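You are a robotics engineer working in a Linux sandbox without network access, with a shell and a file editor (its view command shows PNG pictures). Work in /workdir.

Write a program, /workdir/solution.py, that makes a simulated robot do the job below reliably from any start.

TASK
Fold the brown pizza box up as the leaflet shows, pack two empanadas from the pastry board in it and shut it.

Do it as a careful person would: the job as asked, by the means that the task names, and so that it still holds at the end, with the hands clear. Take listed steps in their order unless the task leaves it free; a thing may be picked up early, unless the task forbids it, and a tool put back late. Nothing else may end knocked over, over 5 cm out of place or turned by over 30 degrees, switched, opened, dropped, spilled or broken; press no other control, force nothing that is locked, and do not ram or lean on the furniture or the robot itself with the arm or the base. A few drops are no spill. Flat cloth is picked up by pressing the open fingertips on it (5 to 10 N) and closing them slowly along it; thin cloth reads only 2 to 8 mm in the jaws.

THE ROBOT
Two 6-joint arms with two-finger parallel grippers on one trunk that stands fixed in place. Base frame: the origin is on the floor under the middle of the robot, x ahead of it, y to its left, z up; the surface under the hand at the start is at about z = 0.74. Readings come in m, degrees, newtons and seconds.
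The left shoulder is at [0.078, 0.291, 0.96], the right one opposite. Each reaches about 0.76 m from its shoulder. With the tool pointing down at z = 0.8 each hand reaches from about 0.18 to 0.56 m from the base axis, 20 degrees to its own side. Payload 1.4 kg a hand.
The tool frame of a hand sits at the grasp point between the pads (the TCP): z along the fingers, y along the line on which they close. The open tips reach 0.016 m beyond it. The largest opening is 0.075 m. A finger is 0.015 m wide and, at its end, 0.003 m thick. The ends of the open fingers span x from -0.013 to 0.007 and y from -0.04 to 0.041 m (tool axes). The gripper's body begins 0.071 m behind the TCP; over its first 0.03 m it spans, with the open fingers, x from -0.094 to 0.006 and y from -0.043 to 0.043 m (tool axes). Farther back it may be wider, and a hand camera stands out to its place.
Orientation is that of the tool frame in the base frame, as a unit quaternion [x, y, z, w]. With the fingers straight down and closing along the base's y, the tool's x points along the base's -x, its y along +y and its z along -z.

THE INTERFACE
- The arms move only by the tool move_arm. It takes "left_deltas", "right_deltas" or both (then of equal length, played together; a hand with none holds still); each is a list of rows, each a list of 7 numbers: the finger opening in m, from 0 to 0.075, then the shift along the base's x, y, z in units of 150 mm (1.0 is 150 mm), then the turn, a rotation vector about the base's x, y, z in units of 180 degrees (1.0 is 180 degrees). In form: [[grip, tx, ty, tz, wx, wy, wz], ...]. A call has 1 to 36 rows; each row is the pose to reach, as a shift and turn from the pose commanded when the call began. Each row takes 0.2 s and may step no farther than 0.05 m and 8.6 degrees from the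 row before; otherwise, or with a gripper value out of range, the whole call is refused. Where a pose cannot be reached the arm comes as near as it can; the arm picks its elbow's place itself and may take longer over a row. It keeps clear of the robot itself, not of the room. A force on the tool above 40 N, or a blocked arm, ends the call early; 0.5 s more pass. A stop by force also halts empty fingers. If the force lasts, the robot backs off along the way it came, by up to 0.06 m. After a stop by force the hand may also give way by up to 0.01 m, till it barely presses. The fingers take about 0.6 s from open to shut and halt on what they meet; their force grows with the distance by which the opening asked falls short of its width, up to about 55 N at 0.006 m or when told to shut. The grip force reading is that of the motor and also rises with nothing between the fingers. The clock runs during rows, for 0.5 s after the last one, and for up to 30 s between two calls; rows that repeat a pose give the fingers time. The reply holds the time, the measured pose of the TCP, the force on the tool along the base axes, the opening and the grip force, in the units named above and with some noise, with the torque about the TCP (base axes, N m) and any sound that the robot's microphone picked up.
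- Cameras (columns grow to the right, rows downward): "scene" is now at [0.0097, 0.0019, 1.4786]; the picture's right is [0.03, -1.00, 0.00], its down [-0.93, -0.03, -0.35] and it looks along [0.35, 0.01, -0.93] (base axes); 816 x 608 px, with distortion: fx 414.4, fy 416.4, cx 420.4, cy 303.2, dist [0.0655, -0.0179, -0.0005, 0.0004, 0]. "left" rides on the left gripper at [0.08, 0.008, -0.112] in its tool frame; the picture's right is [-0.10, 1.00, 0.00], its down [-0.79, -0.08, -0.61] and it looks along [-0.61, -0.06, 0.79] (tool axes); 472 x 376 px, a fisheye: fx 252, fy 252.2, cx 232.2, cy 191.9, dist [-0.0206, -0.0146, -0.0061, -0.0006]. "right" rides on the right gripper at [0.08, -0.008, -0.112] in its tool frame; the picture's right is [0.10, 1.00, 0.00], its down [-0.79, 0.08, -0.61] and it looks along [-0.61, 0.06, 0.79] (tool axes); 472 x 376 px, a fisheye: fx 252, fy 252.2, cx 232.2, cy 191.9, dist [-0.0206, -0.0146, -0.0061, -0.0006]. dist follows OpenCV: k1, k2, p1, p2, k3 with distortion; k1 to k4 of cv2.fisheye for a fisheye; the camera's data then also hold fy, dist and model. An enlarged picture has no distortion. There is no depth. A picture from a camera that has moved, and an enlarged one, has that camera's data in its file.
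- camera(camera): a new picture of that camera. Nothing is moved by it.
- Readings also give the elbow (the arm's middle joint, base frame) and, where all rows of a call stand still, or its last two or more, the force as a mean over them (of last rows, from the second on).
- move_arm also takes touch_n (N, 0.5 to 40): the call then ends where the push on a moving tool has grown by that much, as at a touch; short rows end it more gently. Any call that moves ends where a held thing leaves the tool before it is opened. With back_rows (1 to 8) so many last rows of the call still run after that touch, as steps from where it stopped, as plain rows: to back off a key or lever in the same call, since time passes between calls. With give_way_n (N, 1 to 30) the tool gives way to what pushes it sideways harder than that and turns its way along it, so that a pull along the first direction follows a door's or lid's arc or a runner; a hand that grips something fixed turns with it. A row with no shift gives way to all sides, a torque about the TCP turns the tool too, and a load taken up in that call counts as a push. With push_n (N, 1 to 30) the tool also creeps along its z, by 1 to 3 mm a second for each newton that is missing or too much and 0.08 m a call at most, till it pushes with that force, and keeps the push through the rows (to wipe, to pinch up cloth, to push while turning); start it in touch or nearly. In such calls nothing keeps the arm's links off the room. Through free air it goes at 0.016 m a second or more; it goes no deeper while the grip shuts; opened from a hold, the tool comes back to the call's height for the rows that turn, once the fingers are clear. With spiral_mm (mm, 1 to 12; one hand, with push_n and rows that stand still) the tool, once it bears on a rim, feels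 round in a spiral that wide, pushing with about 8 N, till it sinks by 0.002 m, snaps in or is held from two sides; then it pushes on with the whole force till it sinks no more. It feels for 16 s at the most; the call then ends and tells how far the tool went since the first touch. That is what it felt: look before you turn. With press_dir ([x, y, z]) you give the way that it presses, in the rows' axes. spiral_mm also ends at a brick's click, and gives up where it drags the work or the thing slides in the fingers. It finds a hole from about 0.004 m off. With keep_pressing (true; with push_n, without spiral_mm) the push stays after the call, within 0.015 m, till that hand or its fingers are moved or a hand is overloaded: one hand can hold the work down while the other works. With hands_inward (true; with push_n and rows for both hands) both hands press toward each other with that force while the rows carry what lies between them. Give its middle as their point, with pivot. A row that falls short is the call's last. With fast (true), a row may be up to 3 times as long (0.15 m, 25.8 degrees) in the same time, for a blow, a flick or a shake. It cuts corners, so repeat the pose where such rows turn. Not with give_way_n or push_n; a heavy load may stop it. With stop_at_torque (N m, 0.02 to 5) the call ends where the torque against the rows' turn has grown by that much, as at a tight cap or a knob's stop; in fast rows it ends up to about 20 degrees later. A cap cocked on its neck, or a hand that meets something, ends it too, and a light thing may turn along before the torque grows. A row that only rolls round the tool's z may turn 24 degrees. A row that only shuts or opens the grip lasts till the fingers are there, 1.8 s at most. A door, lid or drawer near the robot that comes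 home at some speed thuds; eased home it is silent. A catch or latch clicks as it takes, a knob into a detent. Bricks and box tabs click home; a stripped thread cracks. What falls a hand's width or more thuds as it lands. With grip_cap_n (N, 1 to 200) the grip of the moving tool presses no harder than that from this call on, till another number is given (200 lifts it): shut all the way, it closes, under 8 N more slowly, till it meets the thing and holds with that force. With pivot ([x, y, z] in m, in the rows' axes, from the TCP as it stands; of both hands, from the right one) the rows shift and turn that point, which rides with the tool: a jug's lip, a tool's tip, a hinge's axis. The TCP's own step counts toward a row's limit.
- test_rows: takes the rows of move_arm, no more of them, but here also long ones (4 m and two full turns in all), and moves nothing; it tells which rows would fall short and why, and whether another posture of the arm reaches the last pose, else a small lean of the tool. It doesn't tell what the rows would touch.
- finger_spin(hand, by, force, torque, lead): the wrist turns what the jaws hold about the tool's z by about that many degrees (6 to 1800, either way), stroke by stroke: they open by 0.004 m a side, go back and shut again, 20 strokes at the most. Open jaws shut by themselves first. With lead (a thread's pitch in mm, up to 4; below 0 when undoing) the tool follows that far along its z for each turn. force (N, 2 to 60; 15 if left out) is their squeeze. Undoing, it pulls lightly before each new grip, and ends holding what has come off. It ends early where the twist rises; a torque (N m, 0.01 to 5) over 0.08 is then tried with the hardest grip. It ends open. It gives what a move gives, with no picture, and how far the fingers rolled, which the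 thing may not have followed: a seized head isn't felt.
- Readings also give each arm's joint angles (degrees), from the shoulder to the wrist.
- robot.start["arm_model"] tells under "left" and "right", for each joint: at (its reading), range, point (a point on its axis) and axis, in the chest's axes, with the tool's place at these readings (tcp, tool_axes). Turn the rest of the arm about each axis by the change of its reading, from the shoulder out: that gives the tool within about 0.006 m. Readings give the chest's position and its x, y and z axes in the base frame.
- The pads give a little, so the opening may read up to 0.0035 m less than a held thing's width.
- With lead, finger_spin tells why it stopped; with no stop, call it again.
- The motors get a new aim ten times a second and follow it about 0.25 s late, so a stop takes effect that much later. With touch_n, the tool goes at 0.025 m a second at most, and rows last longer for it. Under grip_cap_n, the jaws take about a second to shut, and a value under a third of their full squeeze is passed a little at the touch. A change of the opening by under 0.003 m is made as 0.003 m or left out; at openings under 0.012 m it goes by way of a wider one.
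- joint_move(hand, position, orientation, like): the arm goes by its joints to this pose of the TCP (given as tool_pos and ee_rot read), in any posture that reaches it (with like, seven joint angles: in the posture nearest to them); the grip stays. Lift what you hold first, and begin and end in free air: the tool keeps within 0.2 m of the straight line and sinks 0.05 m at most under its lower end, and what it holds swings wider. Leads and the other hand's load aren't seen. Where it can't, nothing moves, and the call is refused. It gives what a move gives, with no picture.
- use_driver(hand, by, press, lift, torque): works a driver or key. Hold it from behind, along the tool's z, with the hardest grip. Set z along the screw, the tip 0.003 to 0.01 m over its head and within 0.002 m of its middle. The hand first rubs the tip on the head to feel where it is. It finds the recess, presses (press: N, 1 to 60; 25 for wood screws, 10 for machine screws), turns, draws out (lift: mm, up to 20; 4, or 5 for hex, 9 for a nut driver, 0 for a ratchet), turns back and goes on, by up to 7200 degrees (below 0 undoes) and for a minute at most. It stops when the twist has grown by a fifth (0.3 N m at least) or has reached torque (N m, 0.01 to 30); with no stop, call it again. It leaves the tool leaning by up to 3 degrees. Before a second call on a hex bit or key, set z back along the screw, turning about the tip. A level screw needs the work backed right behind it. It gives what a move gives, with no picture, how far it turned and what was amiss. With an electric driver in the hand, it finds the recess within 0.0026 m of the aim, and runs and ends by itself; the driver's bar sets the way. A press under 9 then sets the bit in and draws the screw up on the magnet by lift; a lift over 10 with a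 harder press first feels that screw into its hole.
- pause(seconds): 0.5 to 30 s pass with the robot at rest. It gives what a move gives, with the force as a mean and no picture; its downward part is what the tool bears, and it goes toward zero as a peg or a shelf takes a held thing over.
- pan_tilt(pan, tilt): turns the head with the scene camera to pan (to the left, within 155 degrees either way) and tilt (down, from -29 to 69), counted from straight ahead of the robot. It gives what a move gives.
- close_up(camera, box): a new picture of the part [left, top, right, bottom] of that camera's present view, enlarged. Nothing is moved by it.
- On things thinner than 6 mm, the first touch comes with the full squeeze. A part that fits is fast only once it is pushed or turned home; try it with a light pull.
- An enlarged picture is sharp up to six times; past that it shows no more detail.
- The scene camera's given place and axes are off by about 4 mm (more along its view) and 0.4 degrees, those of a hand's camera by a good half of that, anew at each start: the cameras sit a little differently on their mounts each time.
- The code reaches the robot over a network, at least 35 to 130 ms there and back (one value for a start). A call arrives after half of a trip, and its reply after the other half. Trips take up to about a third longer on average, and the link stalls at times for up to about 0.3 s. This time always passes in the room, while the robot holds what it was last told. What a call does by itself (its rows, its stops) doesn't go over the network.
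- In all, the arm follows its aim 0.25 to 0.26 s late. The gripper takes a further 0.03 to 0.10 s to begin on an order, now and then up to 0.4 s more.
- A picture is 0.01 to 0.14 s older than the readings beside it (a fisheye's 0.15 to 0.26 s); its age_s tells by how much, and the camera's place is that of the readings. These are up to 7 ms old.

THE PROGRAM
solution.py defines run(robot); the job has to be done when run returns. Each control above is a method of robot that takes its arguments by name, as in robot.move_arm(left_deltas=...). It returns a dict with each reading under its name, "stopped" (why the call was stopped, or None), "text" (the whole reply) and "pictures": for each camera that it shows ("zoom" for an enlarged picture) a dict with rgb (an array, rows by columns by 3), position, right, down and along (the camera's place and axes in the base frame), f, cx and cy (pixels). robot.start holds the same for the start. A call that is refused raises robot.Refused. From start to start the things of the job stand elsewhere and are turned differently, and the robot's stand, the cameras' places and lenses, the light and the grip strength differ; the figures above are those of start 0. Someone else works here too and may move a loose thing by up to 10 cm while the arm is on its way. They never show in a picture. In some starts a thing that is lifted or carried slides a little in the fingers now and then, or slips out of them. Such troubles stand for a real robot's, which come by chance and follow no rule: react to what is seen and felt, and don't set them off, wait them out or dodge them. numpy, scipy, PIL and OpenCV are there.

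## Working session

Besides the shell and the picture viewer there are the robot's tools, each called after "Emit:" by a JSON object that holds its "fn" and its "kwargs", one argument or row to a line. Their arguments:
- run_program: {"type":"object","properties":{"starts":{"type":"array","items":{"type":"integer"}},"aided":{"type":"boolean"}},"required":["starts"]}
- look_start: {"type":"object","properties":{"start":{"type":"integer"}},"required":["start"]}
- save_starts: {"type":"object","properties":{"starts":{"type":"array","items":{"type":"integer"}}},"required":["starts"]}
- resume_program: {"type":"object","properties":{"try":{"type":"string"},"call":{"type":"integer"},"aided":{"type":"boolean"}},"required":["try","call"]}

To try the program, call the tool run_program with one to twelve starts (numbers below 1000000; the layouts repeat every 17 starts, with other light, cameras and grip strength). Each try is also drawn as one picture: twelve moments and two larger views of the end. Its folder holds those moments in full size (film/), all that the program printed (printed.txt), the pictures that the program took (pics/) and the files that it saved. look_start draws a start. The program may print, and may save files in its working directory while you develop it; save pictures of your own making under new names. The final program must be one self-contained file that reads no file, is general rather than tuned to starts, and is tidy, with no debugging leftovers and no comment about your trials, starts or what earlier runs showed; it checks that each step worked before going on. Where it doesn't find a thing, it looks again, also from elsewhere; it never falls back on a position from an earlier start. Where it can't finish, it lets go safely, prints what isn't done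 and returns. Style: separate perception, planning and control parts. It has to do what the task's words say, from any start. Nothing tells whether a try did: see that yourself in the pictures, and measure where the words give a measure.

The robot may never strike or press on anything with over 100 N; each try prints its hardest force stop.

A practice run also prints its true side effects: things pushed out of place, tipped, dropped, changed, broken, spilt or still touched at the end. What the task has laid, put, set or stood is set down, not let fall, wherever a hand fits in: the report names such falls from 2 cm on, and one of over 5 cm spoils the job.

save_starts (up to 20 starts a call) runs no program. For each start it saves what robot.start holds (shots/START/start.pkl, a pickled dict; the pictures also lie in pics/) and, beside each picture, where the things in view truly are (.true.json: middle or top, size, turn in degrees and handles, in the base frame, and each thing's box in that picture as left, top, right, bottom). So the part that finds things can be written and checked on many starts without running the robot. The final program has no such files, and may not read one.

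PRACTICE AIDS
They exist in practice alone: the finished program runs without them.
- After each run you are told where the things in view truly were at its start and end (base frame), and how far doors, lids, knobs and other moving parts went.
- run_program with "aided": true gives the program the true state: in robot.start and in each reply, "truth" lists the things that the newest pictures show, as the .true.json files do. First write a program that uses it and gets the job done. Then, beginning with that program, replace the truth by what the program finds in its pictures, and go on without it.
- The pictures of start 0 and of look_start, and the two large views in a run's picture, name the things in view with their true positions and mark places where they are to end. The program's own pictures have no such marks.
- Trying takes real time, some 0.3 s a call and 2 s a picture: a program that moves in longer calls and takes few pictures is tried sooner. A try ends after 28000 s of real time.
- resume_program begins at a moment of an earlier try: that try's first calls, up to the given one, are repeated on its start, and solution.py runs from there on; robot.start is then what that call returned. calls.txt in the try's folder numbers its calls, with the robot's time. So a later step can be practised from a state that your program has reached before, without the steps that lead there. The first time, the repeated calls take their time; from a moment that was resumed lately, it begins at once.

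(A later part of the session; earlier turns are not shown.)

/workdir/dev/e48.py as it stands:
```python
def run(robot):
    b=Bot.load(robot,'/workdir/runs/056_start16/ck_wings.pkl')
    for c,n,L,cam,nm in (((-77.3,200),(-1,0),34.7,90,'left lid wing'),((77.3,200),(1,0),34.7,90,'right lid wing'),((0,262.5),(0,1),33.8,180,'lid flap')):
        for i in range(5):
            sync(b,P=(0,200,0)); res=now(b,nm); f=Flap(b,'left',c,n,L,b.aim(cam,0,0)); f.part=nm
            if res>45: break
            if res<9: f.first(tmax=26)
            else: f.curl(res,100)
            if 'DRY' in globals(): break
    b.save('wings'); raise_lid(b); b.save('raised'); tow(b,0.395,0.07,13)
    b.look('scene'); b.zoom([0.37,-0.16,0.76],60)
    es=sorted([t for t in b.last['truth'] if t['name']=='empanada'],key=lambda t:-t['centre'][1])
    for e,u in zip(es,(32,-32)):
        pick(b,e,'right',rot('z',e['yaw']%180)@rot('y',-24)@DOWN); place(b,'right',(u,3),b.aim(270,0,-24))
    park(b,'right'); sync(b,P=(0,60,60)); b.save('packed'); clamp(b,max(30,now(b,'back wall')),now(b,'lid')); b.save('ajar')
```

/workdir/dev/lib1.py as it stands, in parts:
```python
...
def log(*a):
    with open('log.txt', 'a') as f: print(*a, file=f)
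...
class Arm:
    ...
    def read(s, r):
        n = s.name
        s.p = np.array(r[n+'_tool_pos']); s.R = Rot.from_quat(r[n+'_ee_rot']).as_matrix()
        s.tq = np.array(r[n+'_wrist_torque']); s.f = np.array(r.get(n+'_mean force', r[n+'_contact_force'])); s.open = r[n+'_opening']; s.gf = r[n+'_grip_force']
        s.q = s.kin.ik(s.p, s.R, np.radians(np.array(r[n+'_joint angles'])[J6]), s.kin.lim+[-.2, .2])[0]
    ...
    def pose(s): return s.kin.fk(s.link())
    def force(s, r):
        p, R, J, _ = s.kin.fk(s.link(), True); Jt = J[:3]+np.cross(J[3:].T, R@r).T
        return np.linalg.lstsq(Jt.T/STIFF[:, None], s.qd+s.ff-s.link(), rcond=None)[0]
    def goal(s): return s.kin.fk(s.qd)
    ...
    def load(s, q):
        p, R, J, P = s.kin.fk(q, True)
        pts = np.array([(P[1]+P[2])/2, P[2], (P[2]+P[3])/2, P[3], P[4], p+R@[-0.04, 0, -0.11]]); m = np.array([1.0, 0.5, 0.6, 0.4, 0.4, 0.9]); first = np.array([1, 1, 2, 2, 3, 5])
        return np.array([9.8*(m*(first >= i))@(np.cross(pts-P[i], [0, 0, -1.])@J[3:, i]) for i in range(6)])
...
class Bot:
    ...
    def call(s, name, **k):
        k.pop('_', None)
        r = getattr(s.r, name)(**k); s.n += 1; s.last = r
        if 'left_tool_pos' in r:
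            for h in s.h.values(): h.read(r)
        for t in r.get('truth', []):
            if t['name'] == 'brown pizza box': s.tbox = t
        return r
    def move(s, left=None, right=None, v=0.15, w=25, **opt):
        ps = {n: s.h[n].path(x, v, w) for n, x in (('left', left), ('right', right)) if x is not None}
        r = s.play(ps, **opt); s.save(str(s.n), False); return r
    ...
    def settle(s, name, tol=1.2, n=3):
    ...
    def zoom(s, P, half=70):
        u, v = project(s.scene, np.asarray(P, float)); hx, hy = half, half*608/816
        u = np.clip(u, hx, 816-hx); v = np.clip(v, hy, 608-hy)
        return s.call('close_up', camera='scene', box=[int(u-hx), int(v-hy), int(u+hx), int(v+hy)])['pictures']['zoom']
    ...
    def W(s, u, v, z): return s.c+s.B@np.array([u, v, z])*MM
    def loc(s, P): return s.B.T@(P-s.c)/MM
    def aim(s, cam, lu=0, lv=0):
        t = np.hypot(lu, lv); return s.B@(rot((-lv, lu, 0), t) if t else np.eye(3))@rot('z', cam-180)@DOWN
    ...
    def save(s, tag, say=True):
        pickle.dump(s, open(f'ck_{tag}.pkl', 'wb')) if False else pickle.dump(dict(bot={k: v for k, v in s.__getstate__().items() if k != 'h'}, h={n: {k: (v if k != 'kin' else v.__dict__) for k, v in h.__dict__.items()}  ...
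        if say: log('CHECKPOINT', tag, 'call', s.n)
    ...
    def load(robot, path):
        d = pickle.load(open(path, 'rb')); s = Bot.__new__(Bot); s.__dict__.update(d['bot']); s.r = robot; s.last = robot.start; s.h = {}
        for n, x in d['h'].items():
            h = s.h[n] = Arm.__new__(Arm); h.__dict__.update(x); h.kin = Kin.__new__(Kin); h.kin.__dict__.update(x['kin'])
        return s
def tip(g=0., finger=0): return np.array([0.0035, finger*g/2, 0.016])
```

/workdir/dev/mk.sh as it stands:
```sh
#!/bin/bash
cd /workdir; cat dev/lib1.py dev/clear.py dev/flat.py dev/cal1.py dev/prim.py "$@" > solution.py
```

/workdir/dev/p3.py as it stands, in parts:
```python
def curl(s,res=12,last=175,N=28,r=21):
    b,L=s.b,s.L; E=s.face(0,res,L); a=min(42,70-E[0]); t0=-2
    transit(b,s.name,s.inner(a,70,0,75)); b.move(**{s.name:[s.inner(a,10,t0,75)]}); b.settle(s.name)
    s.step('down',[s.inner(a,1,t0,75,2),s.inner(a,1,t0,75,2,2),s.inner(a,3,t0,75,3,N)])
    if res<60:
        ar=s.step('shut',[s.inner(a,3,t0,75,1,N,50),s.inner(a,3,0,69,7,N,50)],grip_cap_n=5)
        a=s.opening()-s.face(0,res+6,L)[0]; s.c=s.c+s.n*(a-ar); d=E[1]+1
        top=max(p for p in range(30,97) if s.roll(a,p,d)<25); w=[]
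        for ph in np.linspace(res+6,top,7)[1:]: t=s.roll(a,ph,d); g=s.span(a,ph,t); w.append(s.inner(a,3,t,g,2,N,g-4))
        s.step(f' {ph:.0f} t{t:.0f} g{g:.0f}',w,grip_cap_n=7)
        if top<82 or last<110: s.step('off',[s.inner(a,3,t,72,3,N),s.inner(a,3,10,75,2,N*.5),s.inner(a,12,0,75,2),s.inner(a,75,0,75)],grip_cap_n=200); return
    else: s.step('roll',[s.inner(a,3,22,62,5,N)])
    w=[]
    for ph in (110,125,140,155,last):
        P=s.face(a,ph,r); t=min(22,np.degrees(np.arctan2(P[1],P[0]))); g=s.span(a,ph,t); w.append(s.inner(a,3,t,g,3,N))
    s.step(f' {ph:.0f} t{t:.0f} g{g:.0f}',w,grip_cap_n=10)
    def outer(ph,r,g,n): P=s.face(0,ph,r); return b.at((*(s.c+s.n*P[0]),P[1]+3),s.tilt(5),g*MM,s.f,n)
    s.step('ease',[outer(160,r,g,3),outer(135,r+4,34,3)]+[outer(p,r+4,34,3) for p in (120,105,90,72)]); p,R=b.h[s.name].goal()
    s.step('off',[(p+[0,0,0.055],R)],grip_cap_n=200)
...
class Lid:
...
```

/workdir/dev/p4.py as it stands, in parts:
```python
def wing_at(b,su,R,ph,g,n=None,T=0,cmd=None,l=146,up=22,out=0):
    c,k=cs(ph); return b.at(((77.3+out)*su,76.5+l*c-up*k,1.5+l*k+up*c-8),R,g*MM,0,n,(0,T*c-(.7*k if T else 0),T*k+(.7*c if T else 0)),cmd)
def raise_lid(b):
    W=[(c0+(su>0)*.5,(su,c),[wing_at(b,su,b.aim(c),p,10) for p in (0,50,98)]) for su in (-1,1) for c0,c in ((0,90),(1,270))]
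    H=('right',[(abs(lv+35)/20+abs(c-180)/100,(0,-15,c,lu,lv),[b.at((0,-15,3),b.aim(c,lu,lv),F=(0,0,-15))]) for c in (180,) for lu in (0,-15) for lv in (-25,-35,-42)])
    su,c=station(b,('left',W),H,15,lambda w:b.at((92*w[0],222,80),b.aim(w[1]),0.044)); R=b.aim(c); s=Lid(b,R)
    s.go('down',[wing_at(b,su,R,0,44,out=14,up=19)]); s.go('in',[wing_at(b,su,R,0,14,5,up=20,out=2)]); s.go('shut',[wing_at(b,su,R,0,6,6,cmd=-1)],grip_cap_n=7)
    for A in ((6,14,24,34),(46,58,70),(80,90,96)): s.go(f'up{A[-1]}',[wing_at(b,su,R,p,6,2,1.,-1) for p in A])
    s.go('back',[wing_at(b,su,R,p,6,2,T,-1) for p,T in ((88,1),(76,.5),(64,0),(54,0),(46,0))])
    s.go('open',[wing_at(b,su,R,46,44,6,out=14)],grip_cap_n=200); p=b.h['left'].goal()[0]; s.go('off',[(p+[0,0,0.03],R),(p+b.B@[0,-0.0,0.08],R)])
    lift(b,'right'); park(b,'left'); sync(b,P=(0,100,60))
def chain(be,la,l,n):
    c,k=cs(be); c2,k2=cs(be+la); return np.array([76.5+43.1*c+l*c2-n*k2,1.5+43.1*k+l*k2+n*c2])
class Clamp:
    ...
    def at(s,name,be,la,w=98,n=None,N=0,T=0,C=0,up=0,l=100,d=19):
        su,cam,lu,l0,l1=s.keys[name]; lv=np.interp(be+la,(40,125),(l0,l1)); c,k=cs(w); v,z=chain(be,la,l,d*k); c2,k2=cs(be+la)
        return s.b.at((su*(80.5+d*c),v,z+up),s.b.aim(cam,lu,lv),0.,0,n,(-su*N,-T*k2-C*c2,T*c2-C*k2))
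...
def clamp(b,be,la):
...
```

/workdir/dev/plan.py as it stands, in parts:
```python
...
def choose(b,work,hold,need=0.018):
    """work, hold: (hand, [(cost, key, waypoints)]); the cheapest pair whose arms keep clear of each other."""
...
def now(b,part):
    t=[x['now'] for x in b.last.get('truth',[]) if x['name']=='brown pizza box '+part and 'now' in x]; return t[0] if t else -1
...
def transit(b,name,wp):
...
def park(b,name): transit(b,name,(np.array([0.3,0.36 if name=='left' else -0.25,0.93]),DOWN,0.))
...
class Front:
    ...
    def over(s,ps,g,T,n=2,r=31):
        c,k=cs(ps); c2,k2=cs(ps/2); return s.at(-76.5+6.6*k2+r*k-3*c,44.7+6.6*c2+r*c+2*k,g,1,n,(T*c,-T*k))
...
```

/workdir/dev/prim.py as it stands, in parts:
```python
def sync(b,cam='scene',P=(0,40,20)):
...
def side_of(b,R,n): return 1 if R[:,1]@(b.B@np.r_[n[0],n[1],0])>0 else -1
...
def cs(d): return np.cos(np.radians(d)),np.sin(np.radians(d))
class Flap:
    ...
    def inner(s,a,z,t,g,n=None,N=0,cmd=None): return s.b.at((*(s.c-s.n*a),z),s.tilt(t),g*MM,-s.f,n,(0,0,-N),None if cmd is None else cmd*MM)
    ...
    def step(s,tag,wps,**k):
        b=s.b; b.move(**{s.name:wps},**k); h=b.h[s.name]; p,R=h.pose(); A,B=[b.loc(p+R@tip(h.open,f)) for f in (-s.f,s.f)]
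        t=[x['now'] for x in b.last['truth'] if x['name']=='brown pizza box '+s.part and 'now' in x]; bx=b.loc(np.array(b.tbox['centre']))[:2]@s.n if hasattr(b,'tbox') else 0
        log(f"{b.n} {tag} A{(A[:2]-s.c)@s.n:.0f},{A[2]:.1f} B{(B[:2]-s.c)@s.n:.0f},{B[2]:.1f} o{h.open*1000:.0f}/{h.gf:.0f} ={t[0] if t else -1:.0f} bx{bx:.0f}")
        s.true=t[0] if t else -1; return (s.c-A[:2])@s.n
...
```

Emit:
{"fn": "resume_program", "kwargs": {
  "try": "runs/056_start16",
  "call": 266,
  "aided": true
}}

```text
start 16: the program ran to its end; ended at 888 s after 157 calls; force stops 0; side effects: none; picture: runs/065_start16/film.png
truly, at the start (base frame, m): brown pizza box middle [0.387, 0.152, 0.741], turned -6.0 degrees; empanada middle [0.333, -0.188, 0.769], turned 117.0 degrees; brown pizza box inside top [0.387, 0.153, 0.743], turned -6.0 degrees; empanada middle [0.41, -0.136, 0.769], turned 129.0 degrees; pastry board middle [0.372, -0.162, 0.747], turned 124.0 degrees; brown pizza box left side middle [0.285, 0.163, 0.741], turned to 0.0 degrees (shut 90.0, open 0.0); brown pizza box left front ear middle [0.274, 0.063, 0.741], turned to -0.0 degrees (shut 90.0, open 0.0); brown pizza box front wall middle [0.377, 0.054, 0.741], turned to -0.0 degrees (shut 90.0, open 0.0); brown pizza box wall top middle [0.374, 0.029, 0.741], turned to -0.0 degrees (shut 90.0, open 0.0); brown pizza box inner wall middle [0.372, 0.005, 0.741], turned to 0.0 degrees (shut 90.0, open 0.0); brown pizza box left back ear middle [0.295, 0.26, 0.741], turned to 0.0 degrees (shut 90.0, open 0.0); brown pizza box back wall middle [0.398, 0.249, 0.741], turned to -0.0 degrees (shut 90.0, open 0.0); brown pizza box right side middle [0.49, 0.141, 0.741], turned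 to 0.0 degrees (shut 90.0, open 0.0); brown pizza box right front ear middle [0.479, 0.041, 0.741], turned to -0.0 degrees (shut 90.0, open 0.0); brown pizza box right back ear middle [0.5, 0.238, 0.741], turned to 0.0 degrees (shut 90.0, open 0.0); brown pizza box left lid wing middle [0.315, 0.354, 0.741], turned to 0.0 degrees (shut 90.0, open 0.0)
truly, at the end (base frame, m): brown pizza box middle [0.396, 0.025, 0.741], turned 9.0 degrees; empanada middle [0.424, 0.032, 0.758], turned 95.0 degrees; brown pizza box inside top [0.395, 0.026, 0.743], turned 9.0 degrees; empanada middle [0.361, 0.016, 0.758], turned 96.0 degrees; brown pizza box right lid wing middle [0.467, 0.142, 0.845], turned to 41.4 degrees (shut 90.0, open 0.0); brown pizza box left lid wing middle [0.297, 0.11, 0.846], turned to 66.2 degrees (shut 90.0, open 0.0); brown pizza box left side middle [0.315, 0.011, 0.763], turned to 89.5 degrees (shut 90.0, open 0.0); brown pizza box right side middle [0.477, 0.038, 0.763], turned to 88.9 degrees (shut 90.0, open 0.0); brown pizza box right back ear middle [0.44, 0.107, 0.763], turned to 87.4 degrees (shut 90.0, open 0.0); brown pizza box left back ear middle [0.327, 0.088, 0.763], turned to 87.7 degrees (shut 90.0, open 0.0); brown pizza box lid middle [0.377, 0.138, 0.842], turned to 43.2 degrees (shut 90.0, open 0.0); brown pizza box lid flap middle [0.377, 0.134, 0.926], turned to 41.2 degrees (shut 90.0, open 0.0); brown pizza box left front ear middle [0.354, -0.057, 0.763], turned to 89.5 degrees (shut 90.0, open 0.0); brown pizza box wall top middle [0.408, -0.048, 0.785], turned to 87.3 degrees (shut 90.0, open 0.0); brown pizza box back wall middle [0.381, 0.116, 0.756], turned to 41.7 degrees (shut 90.0, open 0.0); brown pizza box inner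 wall middle [0.407, -0.044, 0.764], turned to 91.8 degrees (shut 90.0, open 0.0)
truly, parts that move: brown pizza box left side turns from 90 (shut) to 0 (open) degrees: 0 at the start, 0 to 152.4 on the way, 89.5 at the end; brown pizza box left front ear turns from 90 (shut) to 0 (open) degrees: -0 at the start, -48.3 to 149.4 on the way, 89.5 at the end; brown pizza box front wall turns from 90 (shut) to 0 (open) degrees: -0 at the start, -0 to 91.4 on the way, 89.3 at the end; brown pizza box wall top turns from 90 (shut) to 0 (open) degrees: -0 at the start, -0 to 98.1 on the way, 87.3 at the end; brown pizza box inner wall turns from 90 (shut) to 0 (open) degrees: 0 at the start, 0 to 111.1 on the way, 91.8 at the end; brown pizza box left back ear turns from 90 (shut) to 0 (open) degrees: 0 at the start, -48.2 to 170.9 on the way, 87.7 at the end; brown pizza box back wall turns from 90 (shut) to 0 (open) degrees: -0 at the start, -0.2 to 90.6 on the way, 41.7 at the end; brown pizza box right side turns from 90 (shut) to 0 (open) degrees: 0 at the start, 0 to 147.2 on the way, 88.9 at the end
```

```bash
cd /workdir; cat runs/065*/log.txt | cut -c1-190 | grep -v -e '^\[' -e grip -e lifted; ls runs/065*/pics | tail -7
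```

```text
267 sync [394. 130. 740.] -8.0 LBE=87.0 LLW=26.3 LS=89.5 LF=26.7 RBE=86.8 RLW=5.1 |[0 0 2]-8,0
271 down A-32,-0.6 B43,-1.6 o75/1 =26 bx0
272 shut A-26,-3.4 B39,-0.7 o65/10 =33 bx0
273  86 t25 g49 A-42,0.2 B1,18.6 o47/0 =86 bx0
274 off A-34,74.3 B40,74.4 o74/0 =42 bx4
275 sync [390. 130. 740.] -7.0 LBE=87.0 LLW=41.5 LS=89.5 LF=26.7 RBE=86.8 RLW=5.1 RS=89.0 |[0 0 2]-7,0
281 down A-35,-0.7 B38,-2.1 o74/0 =42 bx0
282 shut A-33,-3.4 B24,-2.4 o57/3 =67 bx1
283  96 t19 g40 A-41,0.1 B-7,10.8 o36/3 =130 bx1
284 off A-32,74.2 B42,74.7 o74/0 =66 bx3
285 sync [387. 129. 740.] -6.0 LBE=87.0 LLW=66.1 LS=89.5 LF=26.7 RBE=86.8 RLW=5.1 RS=89.0 |[0 0 2]-6,0
286 sync [387. 129. 740.] -6.0 LBE=87.0 LLW=66.1 LS=89.5 LF=26.7 RBE=86.8 RLW=5.1 RS=89.0 |[0 0 2]-6,0
289 sync [387. 129. 740.] -6.0 LBE=87.0 LLW=66.1 LS=89.5 LF=26.7 RBE=86.8 RLW=5.1 RS=89.0 |[0 0 2]-6,0
293 down A-36,-3.0 B37,-7.3 o74/0 =5 bx0
294 shut A-32,0.1 B33,-1.0 o65/4 =8 bx1
295  50 t24 g59 A-32,-1.6 B14,17.8 o50/4 =55 bx0
296 rel A-27,9.3 B48,20.5 o75/0 =25 bx-2
298 sync [385. 127. 740.] -5.0 LBE=87.0 LLW=66.0 LF=26.7 RBE=86.8 RLW=24.6 RS=89.0 |[0 0 2]-5,0
304 down A-34,1.3 B40,0.3 o74/0 =1 bx3
305 shut A-27,0.4 B22,1.3 o50/1 =3 bx3
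306  67 t25 g44 A-27,-1.6 B10,14.3 o41/0 =10 bx3
307 off A-22,73.9 B54,73.6 o75/0 =10 bx3
308 sync [388. 130. 740.] -7.0 LBE=87.0 LLW=66.0 LS=89.5 LF=26.7 RBE=86.8 RLW=9.9 RS=89.0 |[0 0 2]-7,0
315 down A-34,0.2 B41,-2.0 o75/0 =10 bx0
316 shut A-34,0.6 B29,0.7 o63/13 =15 bx0
317  58 t25 g56 A-32,-1.6 B15,19.3 o52/0 =52 bx-1
318 off A-29,73.6 B44,73.2 o74/0 =19 bx-1
319 sync [387. 129. 740.] -6.0 LBE=87.0 LLW=66.0 LS=89.5 LF=26.7 RBE=86.7 RLW=19.1 RS=89.0 |[0 0 2]-6,0
326 down A-31,0.6 B42,-0.3 o73/0 =1 bx3
327 shut A-17,0.6 B34,3.0 o52/8 =21 bx1
328  61 t25 g47 A-24,-2.0 B15,15.3 o43/3 =52 bx1
329 off A-21,74.3 B53,74.0 o74/0 =20 bx1
330 sync [388. 130. 740.] -7.0 LBE=86.9 LLW=66.0 LF=26.7 RBE=86.7 RLW=20.5 RS=89.0 |[0 0 2]-7,0
336 down A-35,-0.0 B38,-2.4 o73/0 =20 bx0
337 shut A-33,0.8 B28,1.6 o60/10 =26 bx0
338  71 t25 g51 A-33,-1.9 B11,17.3 o48/0 =67 bx-1
339 off A-29,76.0 B47,75.8 o75/0 =31 bx0
340 sync [388. 129. 740.] -6.0 LBE=86.9 LLW=66.0 LF=26.7 RBE=86.7 RLW=30.8 RS=89.0 |[0 0 2]-6,0
345 down A-37,0.9 B38,-0.5 o74/0 =27 bx0
346 shut A-35,1.3 B34,1.9 o69/6 =32 bx1
347  96 t25 g48 A-42,-0.4 B-3,16.7 o43/0 =100 bx1
348 off A-38,76.3 B36,75.9 o74/0 =50 bx1
349 sync [388. 130. 740.] -7.0 LBE=86.9 LLW=65.9 LF=49.5 RBE=86.7 RLW=30.8 RS=89.0 |[0 0 2]-7,0
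CHECKPOINT wings call 349
choose 61 ((-1, 90), (0, -15, 180, 0, -35)) 2
355 down 221,14 F1.1,-2.3 o44/0 =-1.0 0.0 49.5 65.9 -1.0 bx0,0,0
356 in 221,14 F0.8,-1.5 o14/0 =-1.0 -0.0 49.5 69.5 -1.0 bx0,0,0
357 shut 221,16 F1.1,-1.6 o2/28 =-1.0 -1.8 49.5 90.4 -1.0 bx-1,-0,0
358 up34 183,91 F0.4,2.6 o3/7 =-1.0 5.7 49.5 90.1 -1.0 bx-0,1,0
359 up70 105,133 F-0.5,5.1 o3/7 =69.1 3.2 49.5 89.3 -1.0 bx1,1,0
360 up96 48,134 F-2.8,3.5 o3/7 =90.6 3.5 22.7 89.1 -1.0 bx-0,1,1
361 back 157,115 F1.8,-2.3 o3/7 =-1.0 5.7 37.9 89.8 -1.0 bx-0,1,0
362 open 158,112 F1.2,0.8 o44/0 =35.5 0.0 -1.0 66.2 -1.0 bx-0,1,0
363 off 158,194 F1.4,-0.7 o44/0 =35.5 -1.0 38.0 66.2 -1.0 bx-0,1,0
366 sync [388. 131. 740.] -7.0 BW=35.5 FW=89.3 IW=90.8 LBE=87.7 LFE=89.5 LLW=66.2 LS=89.5 LF=38.0 RBE=87.4 RFE=89.5 RS=89.0 WT=88.3 |[0 0 1]-7,0
CHECKPOINT raised call 366
368 down -72,21 F0.1,-0.2 o34/0 =89.3 88.3 90.8 90 89 90 90
369 shut -73,18 F-0.1,0.9 o9/24 =89.5 88.4 92.2 90 89 90 90
370 tow -73,19 F-0.1,0.3 o9/24 =89.4 88.4 92.2 90 89 90 90
371 open -73,81 F-0.1,-0.4 o34/0 =89.3 87.3 91.7 90 89 90 90
372 sync [391.  73. 740.] 13.0 FW=89.3 IW=91.7 LBE=87.4 LFE=89.5 LLW=66.1 LS=89.5 LF=38.0 RBE=87.3 RFE=89.5 RS=89.0 WT=87.3 |[0 0 1]13,0
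388 set 0.0536 0.0
403 set 0.0528 0.0
408 sync [391.  73. 740.] 13.0 BW=34.2 FW=89.3 LBE=87.4 LLW=66.1 LF=38.0 RBE=87.2 RLW=30.8 WT=87.3 |[0 0 1]13,0
CHECKPOINT packed call 408
choose 20 ((1, 90, 12, 28, 28), (-1, 270, -12, -28, -15)) 18
411 down l[115 196  92]e[0 0 0]F[-0.2 -0.  -0. ] r[-115  195   90]e[-1 -1 -2]F[ 0.1 -0.6  0.5] =34 -0 38 66 31 bx0,0,0
413 in l[ 82 185  99]e[4 0 2]F[-4.4 -0.2 -1. ] r[-87 186  95]e[-9  1 -2]F[ 5.4  0.  -0.3] =36 -0 38 92 63 bx-3,-1,0
415 up l[ 80  54 143]e[ 2 -5 -2]F[-3.9  0.7 -0.1] r[-80  62 144]e[-2  4 -1]F[ 4.4 -1.4 -0.8] =67 3 38 96 74 bx-4,-48,2
416 la30 l[ 82  13 128]e[4 3 7]F[-4.1 -1.3 -4.3] r[-77  17 131]e[1 7 9]F[ 5.  -0.9 -4.1] =74 13 38 96 75 bx-4,-48,0
418 la45 l[ 84  -5 108]e[6 3 6]F[-4.4 -0.7 -3.5] r[-77  -1 113]e[ 1  6 11]F[ 5.3 -0.  -5.3] =60 39 38 95 74 bx-4,-48,0
419 la60 l[ 83 -16  78]e[5 3 0]F[-4.4 -0.  -1.3] r[-78 -14  84]e[0 6 6]F[ 5.  -0.2 -3.4] =31 82 38 96 75 bx-4,-48,0
421 la68 l[ 83 -19  74]e[ 5  5 10]F[-4.4 -1.3 -4.6] r[-78 -13  75]e[ 0 11 11]F[ 6.  -0.3 -5.4] =31 82 39 96 74 bx-5,-48,0
CHECKPOINT clamped call 421
422 off l[ 99 -20 120]e[2 0 2]F[-0.3  0.1 -0.5] r[-96 -22 117]e[ 1 -2 -1]F[0.  0.  0.5] =42 43 41 66 41 bx-6,-48,0
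423 sync [396.  25. 740.] 9.0 BW=41.7 IW=91.8 LBE=87.7 LFE=89.5 LLW=66.2 LS=89.5 lid=43.2 LF=41.2 RBE=87.4 RLW=41.4 RS=88.9 WT=87.3 |[0 0 1]9,0
CHECKPOINT ajar call 423
467_zoom.png
470_zoom.json
470_zoom.png
473_zoom.json
473_zoom.png
477_zoom.json
477_zoom.png
```

```bash
cd /workdir
cat > dev/p5.py <<'E'
class Shut:
    def __init__(s,b,kl,kr): s.b,s.kl,s.kr=b,kl,kr
    def left(s,tau,g=75,u=64,n=None,F=(0,0,0),back=0,up=0):
        cam,lu,lv=s.kl; R=s.b.aim(cam,lu,lv); be=min(tau,90); f=side_of(s.b,R,(0,1))
        P=chain(be,tau-be,143,-3)-26*np.array(cs(max(tau,90-lv)))
        return s.b.at((u,P[0]+back,P[1]+up),R,g*MM,f,n,F)
    def right(s,la,w=96,n=None,N=0,up=0,d=19,l=100):
        cam,lu,lv=s.kr; c,k=cs(w); v,z=chain(90,la,l,d*k)
        return s.b.at((-80.5-d*c,v,z+up),s.b.aim(cam,lu,lv),0.,0,n,(N,0,0))
    def front(s,u,v,z,n=None,F=0,t=45): return s.b.at((u,v,z),s.b.aim(180,-10,-t),0.,0,n,(0,F,0))
    def go(s,tag,**w):
        b=s.b; b.move(**w); out=''
        for n in w:
            h=b.h[n]; p,R=h.pose(); r=tip(h.open,side_of(b,R,(0,1))); P=b.loc(p+R@r); pg,Rg=h.goal(); out+=f" {n[0]}{P.round().astype(int)}e{(P-b.loc(pg+Rg@r)).round().astype(int)}F{b.B.T@h.force(r)}"
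        bx=b.loc(np.array(b.tbox['centre'])); log(f"{b.n} {tag}{out} ="+' '.join(f'{now(b,k):.0f}' for k in ('back wall','lid','lid flap','left lid wing','right lid wing'))+f" bx{bx[0]:.0f},{bx[1]:.0f},{b.tbox['yaw']:.0f}")
def shut(b,t0=32):
    L=[(abs(lv-10)/20,k,[Shut(b,k,0).left(t0,back=20,up=40),Shut(b,k,0).left(90),Shut(b,k,0).left(120),Shut(b,k,0).left(120,42,56),Shut(b,k,0).left(158,42,56)]) for lv in (10,18,26) for k in [(215,4,lv)]]
    Rr=[(abs(lv)/20,k,[Shut(b,0,k).front(55,-81,36)]*2+[Shut(b,0,k).right(30,0,d=34,up=30),Shut(b,0,k).right(30),Shut(b,0,k).right(68)]) for lv in (-10,-20,-30) for k in [(270,-12,lv)]]
    s=Shut(b,*choose(b,('left',L),('right',Rr)))
    transit(b,'right',s.front(55,-105,85)); s.go('stop',right=[s.front(55,-98,38),s.front(55,-81,36)])
    transit(b,'left',s.left(t0,back=25,up=70)); s.go('behind',left=[s.left(t0,back=22)])
    s.go('up',left=[s.left(t,n=2,F=(0,-.8,0)) for t in (t0,45,58,70,80,90)])
    s.go('over',left=[s.left(t,n=3,F=(0,-f,-z)) for t,f,z in ((100,1.4,.5),(110,1.3,1.2),(121,.9,1.8))]); b.zoom(b.W(0,30,80),90); b.save('over')
    s.go('leave',right=[s.front(55,-100,45),s.front(20,-130,110,t=35)]); s.go('side',right=[s.right(31,0,d=40,up=10)]); b.zoom(b.W(0,30,80),90)
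    s.go('in',left=[s.left(121,g,u,3,(-N,-.9,-1.8)) for g,u,N in ((62,63,1),(50,60,2.5),(42,56,3.5))],right=[s.right(31,w,3,N) for w,N in ((55,1),(78,2.5),(96,3.8))]); b.zoom(b.W(0,30,80),90); b.save('in')
    for A in ((38,45),(52,60),(68,)): s.go(f'la{A[-1]}',left=[s.left(90+a,42,56,3,(-3.5,-1,-2)) for a in A],right=[s.right(a,96,3,3.8) for a in A])
    b.zoom(b.W(0,30,80),90); s.go('free',left=[s.left(158,42,56,2,(-1,-1,-2)),s.left(158,62,56,4,(0,-1,-2))],right=[s.right(68,90,2,1),s.right(68,30,4,up=20)]); b.save('free'); park(b,'right')
    for a,N in ((78,2.5),(86,2.5),(91,3),(91,6)): s.go(f'la{a}',left=[s.left(90+a,62,56,4,(0,-.7,-N))])
    s.go('off',left=[s.left(181,62,56,3),s.left(178,62,56,3,up=4),s.left(178,62,56,4,up=45)]); b.call('pause',seconds=5); sync(b,P=(0,0,40))
E
cat > dev/e50.py <<'E'
def run(robot):
    b=Bot.load(robot,'/workdir/runs/065_start16/ck_packed.pkl'); shut(b)
E
bash dev/mk.sh dev/plan.py dev/p2.py dev/p3.py dev/p4.py dev/p5.py dev/e50.py; python3 dev/dry.py 16; grep choose /tmp/dry/log.txt
```

```text
call 417 clear 6 row 7/22
call 426 clear 15 row 2/13
dry ok 25 calls 44 s
choose 50 ((215, 4, 10), (270, -12, -10)) 2
```

```bash
cd /workdir; sed -i "s/s.front(20,-130,110,t=35)\]); s.go('side',right=\[s.right(31,0,d=40,up=10)\])/s.front(-60,-140,90,t=35)]); s.go('side',right=[b.at((-122,-70,125),b.aim(*s.kr)),s.right(31,0,d=40,up=10)])/" dev/p5.py; bash dev/mk.sh dev/plan.py dev/p2.py dev/p3.py dev/p4.py dev/p5.py dev/e50.py; python3 dev/dry.py 16
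```

```text
call 426 clear 15 row 2/13
dry ok 25 calls 45 s
```

Emit:
{"fn": "resume_program", "kwargs": {
  "try": "runs/065_start16",
  "call": 408,
  "aided": true
}}

```text
start 16: the program ran to its end; ended at 916 s after 25 calls; force stops 0; side effects: empanada box lid is still touched; picture: runs/066_start16/film.png
truly, at the start (base frame, m): brown pizza box middle [0.387, 0.152, 0.741], turned -6.0 degrees; empanada middle [0.333, -0.188, 0.769], turned 117.0 degrees; brown pizza box inside top [0.387, 0.153, 0.743], turned -6.0 degrees; empanada middle [0.41, -0.136, 0.769], turned 129.0 degrees; pastry board middle [0.372, -0.162, 0.747], turned 124.0 degrees; brown pizza box left side middle [0.285, 0.163, 0.741], turned to 0.0 degrees (shut 90.0, open 0.0); brown pizza box left front ear middle [0.274, 0.063, 0.741], turned to -0.0 degrees (shut 90.0, open 0.0); brown pizza box front wall middle [0.377, 0.054, 0.741], turned to -0.0 degrees (shut 90.0, open 0.0); brown pizza box wall top middle [0.374, 0.029, 0.741], turned to -0.0 degrees (shut 90.0, open 0.0); brown pizza box inner wall middle [0.372, 0.005, 0.741], turned to 0.0 degrees (shut 90.0, open 0.0); brown pizza box left back ear middle [0.295, 0.26, 0.741], turned to 0.0 degrees (shut 90.0, open 0.0); brown pizza box back wall middle [0.398, 0.249, 0.741], turned to -0.0 degrees (shut 90.0, open 0.0); brown pizza box right side middle [0.49, 0.141, 0.741], turned to 0.0 degrees (shut 90.0, open 0.0); brown pizza box right front ear middle [0.479, 0.041, 0.741], turned to -0.0 degrees (shut 90.0, open 0.0); brown pizza box right back ear middle [0.5, 0.238, 0.741], turned to 0.0 degrees (shut 90.0, open 0.0); brown pizza box left lid wing middle [0.315, 0.354, 0.741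], turned to 0.0 degrees (shut 90.0, open 0.0)
truly, at the end (base frame, m): brown pizza box middle [0.4, 0.06, 0.741], turned 12.0 degrees; empanada middle [0.428, 0.068, 0.758], turned 97.0 degrees; brown pizza box inside top [0.399, 0.062, 0.743], turned 12.0 degrees; empanada middle [0.365, 0.05, 0.758], turned 97.0 degrees; brown pizza box right lid wing middle [0.488, 0.094, 0.817], turned to -0.1 degrees (shut 90.0, open 0.0); brown pizza box lid flap middle [0.413, -0.003, 0.844], turned to 36.0 degrees (shut 90.0, open 0.0); brown pizza box right side middle [0.48, 0.077, 0.763], turned to 88.8 degrees (shut 90.0, open 0.0); brown pizza box lid middle [0.396, 0.077, 0.816], turned to 70.5 degrees (shut 90.0, open 0.0); brown pizza box wall top middle [0.415, -0.012, 0.785], turned to 87.2 degrees (shut 90.0, open 0.0); brown pizza box inner wall middle [0.414, -0.008, 0.764], turned to 91.9 degrees (shut 90.0, open 0.0); brown pizza box front wall middle [0.416, -0.015, 0.763], turned to 89.3 degrees (shut 90.0, open 0.0); brown pizza box right back ear middle [0.441, 0.144, 0.763], turned to 89.0 degrees (shut 90.0, open 0.0); brown pizza box left lid wing middle [0.322, 0.051, 0.802], turned to 87.0 degrees (shut 90.0, open 0.0); brown pizza box back wall middle [0.383, 0.137, 0.763], turned to 83.6 degrees (shut 90.0, open 0.0); brown pizza box left side middle [0.32, 0.043, 0.763], turned to 89.5 degrees (shut 90.0, open 0.0); brown pizza box left back ear middle [0.328, 0.12, 0.763], turned to 89.0 degrees (shut 90.0, open 0.0)
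truly, parts that move: brown pizza box left side turns from 90 (shut) to 0 (open) degrees: 0 at the start, 0 to 89.5 on the way, 89.5 at the end; brown pizza box left front ear turns from 90 (shut) to 0 (open) degrees: -0 at the start, -0 to 89.5 on the way, 89.5 at the end; brown pizza box front wall turns from 90 (shut) to 0 (open) degrees: -0 at the start, -0 to 89.7 on the way, 89.3 at the end; brown pizza box wall top turns from 90 (shut) to 0 (open) degrees: -0 at the start, -0 to 88.4 on the way, 87.2 at the end; brown pizza box inner wall turns from 90 (shut) to 0 (open) degrees: 0 at the start, 0 to 91.9 on the way, 91.9 at the end; brown pizza box left back ear turns from 90 (shut) to 0 (open) degrees: 0 at the start, 0 to 90.1 on the way, 89 at the end; brown pizza box back wall turns from 90 (shut) to 0 (open) degrees: -0 at the start, -0.1 to 90.6 on the way, 83.6 at the end; brown pizza box right side turns from 90 (shut) to 0 (open) degrees: 0 at the start, 0 to 89 on the way, 88.8 at the end
```

```bash
cd /workdir; cat runs/066*/log.txt | cut -c1-190; ls runs/066*/pics | tail -10 | grep png | tr '\n' ' '; python3 - <<'E'
import glob
from PIL import Image
fs=sorted(glob.glob('/workdir/runs/066*/pics/*zoom.png'))[-5:-1]
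S=Image.new('RGB',(1200,894))
for i,f in enumerate(fs): S.paste(Image.open(f).convert('RGB').resize((600,447)),(i%2*600,i//2*447))
S.save('/workdir/pics/s.png')
E
```

```text
choose 50 ((215, 4, 10), (270, -12, -10)) 2
410 stop r[ 53 -83  33]e[-2 -2 -3]F[-0.1 -0.2  0.2] =34 -0 38 66 -1 bx0,2,14
412 behind l[ 64 254  73]e[0 0 1]F[-0.1  0.  -0.3] =29 -1 38 66 30 bx0,2,14
413 up l[ 66  77 163]e[ 2 -3  1]F[-0.5 -0.4 -0.3] =87 6 47 66 30 bx0,0,14
414 over l[ 64  21 144]e[ 0  2 -2]F[ 0.1 -1.4 -1.3] =91 30 47 66 30 bx0,1,14
CHECKPOINT over call 415
416 leave r[ -60 -141   90]e[ 0 -1  0]F[ 0.2 -0.  -0.5] =-1 30 47 66 30 bx0,0,14
417 side r[-121   25  141]e[0 0 1]F[ 0.3 -0.2 -0.2] =-1 30 47 66 30 bx1,-0,14
419 in l[ 54  18 146]e[-2  0 -1]F[-3.6 -1.  -1.2] r[-75  11 124]e[3 2 3]F[ 3.8  0.  -1. ] =90 25 47 83 23 bx5,-14,12
CHECKPOINT in call 420
421 la45 l[ 54  -4 131]e[-2  1  2]F[-3.3 -1.7 -2.7] r[-75  -9 105]e[ 3 -1  4]F[ 3.7  0.4 -1.1] =91 38 47 85 14 bx5,-14,12
422 la60 l[ 54 -26 108]e[-2 -2  3]F[-3.3 -1.5 -2.7] r[-73 -20  80]e[ 6 -1  2]F[ 3.1  0.2 -0. ] =91 54 47 92 6 bx5,-14,12
423 la68 l[ 54 -33  96]e[-2 -2  5]F[-3.4 -1.5 -3.2] r[-73 -23  68]e[6 0 4]F[ 3.4  0.3 -0.9] =91 62 47 92 18 bx5,-14,12
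425 free l[ 52 -29  88]e[-4  2 -3]F[ 0.7 -1.4 -1.3] r[-97 -19  93]e[0 1 0]F[ 0.  -0.1 -0. ] =-1 65 47 87 18 bx6,-15,12
CHECKPOINT free call 425
427 la78 l[ 51 -34  69]e[-5  3 -2]F[ 0.5 -1.  -1.8] =91 76 47 87 6 bx6,-15,12
428 la86 l[ 51 -37  56]e[-5  3  1]F[ 0.5 -1.4 -2.9] =91 85 44 87 -8 bx6,-15,12
429 la91 l[ 51 -37  54]e[-5  4  8]F[ 0.3 -2.2 -5.6] =91 86 31 87 -11 bx6,-15,12
430 la91 l[ 51 -36  51]e[-4  4  6]F[ 0.1 -1.9 -7.9] =91 87 19 87 -13 bx6,-15,12
431 off l[ 58 -42  99]e[ 2 -2  3]F[-0.5 -0.1 -0.6] =84 71 36 87 -0 bx6,-15,12
433 sync [400.  60. 740.] 12.0 BW=83.6 FW=89.3 IW=91.9 LBE=89.0 LLW=87.0 LS=89.5 lid=70.5 LF=36.0 RBE=89.0 RS=88.8 WT=87.2 |[0 0 1]12,0
471_zoom.png 474_zoom.png 476_zoom.png 480_zoom.png 490_zoom.png 
```

View /workdir/pics/s.png

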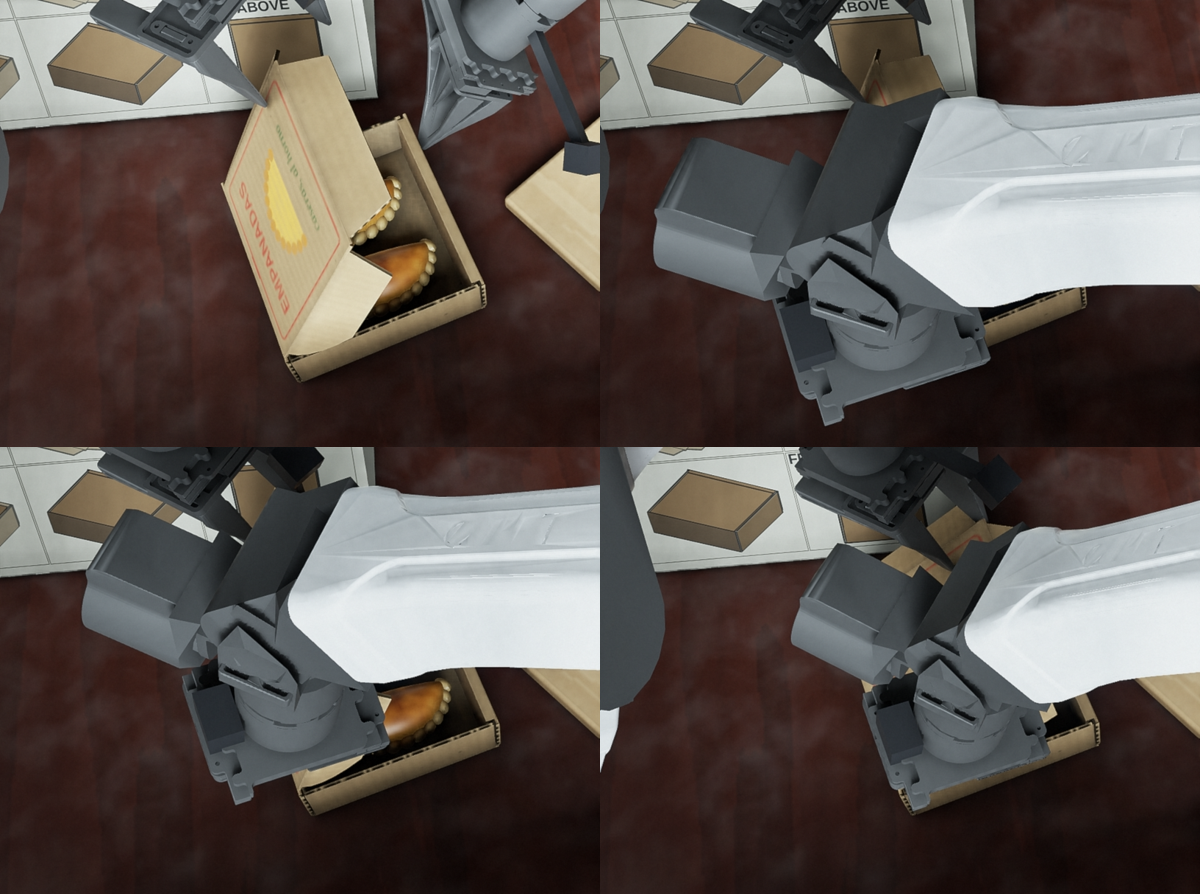

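```bash
cd /workdir; python3 - <<'E'
s=open('dev/p3.py').read()
s=s.replace("b.move(**{s.name:[s.inner(a,10,t0,75)]}); b.settle(s.name)\n    s.step('down',[s.inner(a,1,t0,75,2)","b.move(**{s.name:[s.inner(a,E[1]+12,t0,75)]}); b.settle(s.name)\n    s.step('down',[s.inner(a,8,t0,75,4),s.inner(a,1,t0,75,2)")
open('dev/p3.py','w').write(s)
s=open('dev/p4.py').read()
s=s.replace("wing_at(b,su,b.aim(c),p,10)","wing_at(b,su,b.aim(c,8*su),p,10)").replace("b.aim(w[1]),0.044)); R=b.aim(c)","b.aim(w[1]),0.044)); R=b.aim(c,8*su)").replace("(77.3+out)*su","(79.3+out)*su")
open('dev/p4.py','w').write(s)
s=open('dev/p5.py').read()
s=s[:s.index('def shut(')].replace("def left(s,tau,g=75,u=64,n=None,F=(0,0,0),back=0,up=0):\n        cam,lu,lv=s.kl; R=s.b.aim(cam,lu,lv); be=min(tau,90); f=side_of(s.b,R,(0,1))","def left(s,tau,g=75,k=0,n=None,F=(0,0,0),back=0,up=0,u=55):\n        cam,lu,lv=s.kl; R=s.b.aim(cam+(215-cam)*k,lu,lv); be=min(tau,90); f=side_of(s.b,R,(-1,0))").replace("side_of(b,R,(0,1))","side_of(b,R,(-1,0))")
s+='''def shut(b,t0=32):
    L=[(abs(lv-10)/20+(260-c)/10,k,[Shut(b,k,0).left(t0,back=20,up=40),Shut(b,k,0).left(90),Shut(b,k,0).left(120),Shut(b,k,0).left(120,42,1),Shut(b,k,0).left(158,42,1)]) for lv in (10,18,26) for c in (260,252,244) for k in [(c,4,lv)]]
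    Rr=[(abs(lv)/20,k,[Shut(b,0,k).front(55,-81,36)]*2+[Shut(b,0,k).right(30,0,d=34,up=30),Shut(b,0,k).right(30),Shut(b,0,k).right(68)]) for lv in (-10,-20,-30) for k in [(270,-12,lv)]]
    s=Shut(b,*choose(b,('left',L),('right',Rr)))
    transit(b,'right',s.front(55,-105,85)); s.go('stop',right=[s.front(55,-98,38),s.front(55,-81,36)])
    transit(b,'left',s.left(t0,back=25,up=70)); s.go('behind',left=[s.left(t0,back=22)])
    s.go('up',left=[s.left(t,n=2,F=(0,-.8,0)) for t in (t0,45,58,70,80,90)])
    s.go('over',left=[s.left(t,n=3,F=(0,-f,-z)) for t,f,z in ((100,1.4,.5),(110,1.2,1.4),(121,.6,2.4))]); b.save('over')
    s.go('leave',right=[s.front(55,-100,45),s.front(-60,-140,90,t=35)]); s.go('side',right=[b.at((-122,-70,125),b.aim(*s.kr)),s.right(31,0,d=40,up=10)])
    s.go('near',left=[s.left(121,48,0,4,(0,-.6,-2.4))],right=[s.right(31,35,4,d=24)])
    s.go('in',left=[s.left(121,g,k,3,(-N,-.6,-2.4)) for g,k,N in ((44,.4,1.2),(42,.75,2.5),(40,1,3.5))],right=[s.right(31,w,3,N) for w,N in ((55,1.2),(78,2.5),(96,3.5))]); b.save('in')
    for A in ((38,45),(52,60),(69,)): s.go(f'la{A[-1]}',left=[s.left(90+a,40,1,3,(-3.5,-1,-2)) for a in A],right=[s.right(a,96,3,3.5) for a in A])
    s.go('free',left=[s.left(159,40,1,2,(-1,-1,-2)),s.left(159,56,1,4,(0,-1,-2))],right=[s.right(69,90,2,1),s.right(69,30,4,up=20)]); b.save('free'); park(b,'right')
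    s.go('let',left=[s.left(159,56,1,3,up=2),s.left(155,56,1,3,up=10),s.left(150,56,1,4,up=60)]); sync(b,P=(0,0,40)); b.save('ajar')
def home(b):
    s=Lid(b,b.aim(180)); f=Front(b,b.aim(180,-10,0))
    transit(b,'left',s.over(45)); s.go('land',[s.over(a,T,1*0,3) for a,T in ((30,0),(20,1.5),(14,2.5))])
    transit(b,'right',f.at(-125,75,0,0,t=45)); f.go('near',[f.at(-85,55,0,0,t=45)],0); b.settle('right',n=1)
    for v,F in ((-70,1.5),(-66,3),(-64,4)):
        f.go('nudge',[f.at(v,55,0,0,4,(F,0),t=45)],0); s.go('lid',[s.over(11,2.5,pull=-F*.3,n=3)])
        if now(b,'lid')>78: break
    s.go('al8',[s.over(7,3,n=3)]); f.go('away',[f.at(-100,60,0,0,t=45),f.at(-150,80,0,0,t=35)],0)
    for a,N in ((3,2.5),(1,3),(0,5)): s.go(f'al{a}',[s.over(a,N,-1,n=4)])
    s.go('off',[s.over(0,0,n=3),s.over(4,0,n=3),s.over(14,0,n=3),s.over(40,0,n=3)]); b.call('pause',seconds=15); sync(b,P=(0,0,40))
'''
open('dev/p5.py','w').write(s)
s=open('dev/e48.py').read()
s=s.replace("if res>45: break","if res>(85 if 'flap' in nm else 39): break").replace("f.curl(res,100)","f.curl(res,176 if 'flap' in nm else 100)").replace("clamp(b,max(30,now(b,'back wall')),now(b,'lid')); b.save('ajar')","shut(b); home(b)").replace("0.395,0.07,13","0.385,0.08,5")
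open('dev/e48.py','w').write(s)
E
bash dev/mk.sh dev/plan.py dev/p2.py dev/p3.py dev/p4.py dev/p5.py dev/e48.py; python3 dev/dry.py 16; grep choose /tmp/dry/log.txt
```

```text
call 363 clear 5 row 2/13
call 372 clear 18 row 3/4
call 373 clear 18 row 0/3
call 374 clear 16 row 3/4
call 375 clear 16 row 0/3
call 376 clear 12 row 2/3
dry ok 117 calls 212 s
choose 70 ((-1, 90), (0, -15, 180, 0, -35)) 2
choose 49 ((260, 4, 10), (270, -12, -10)) 2
```

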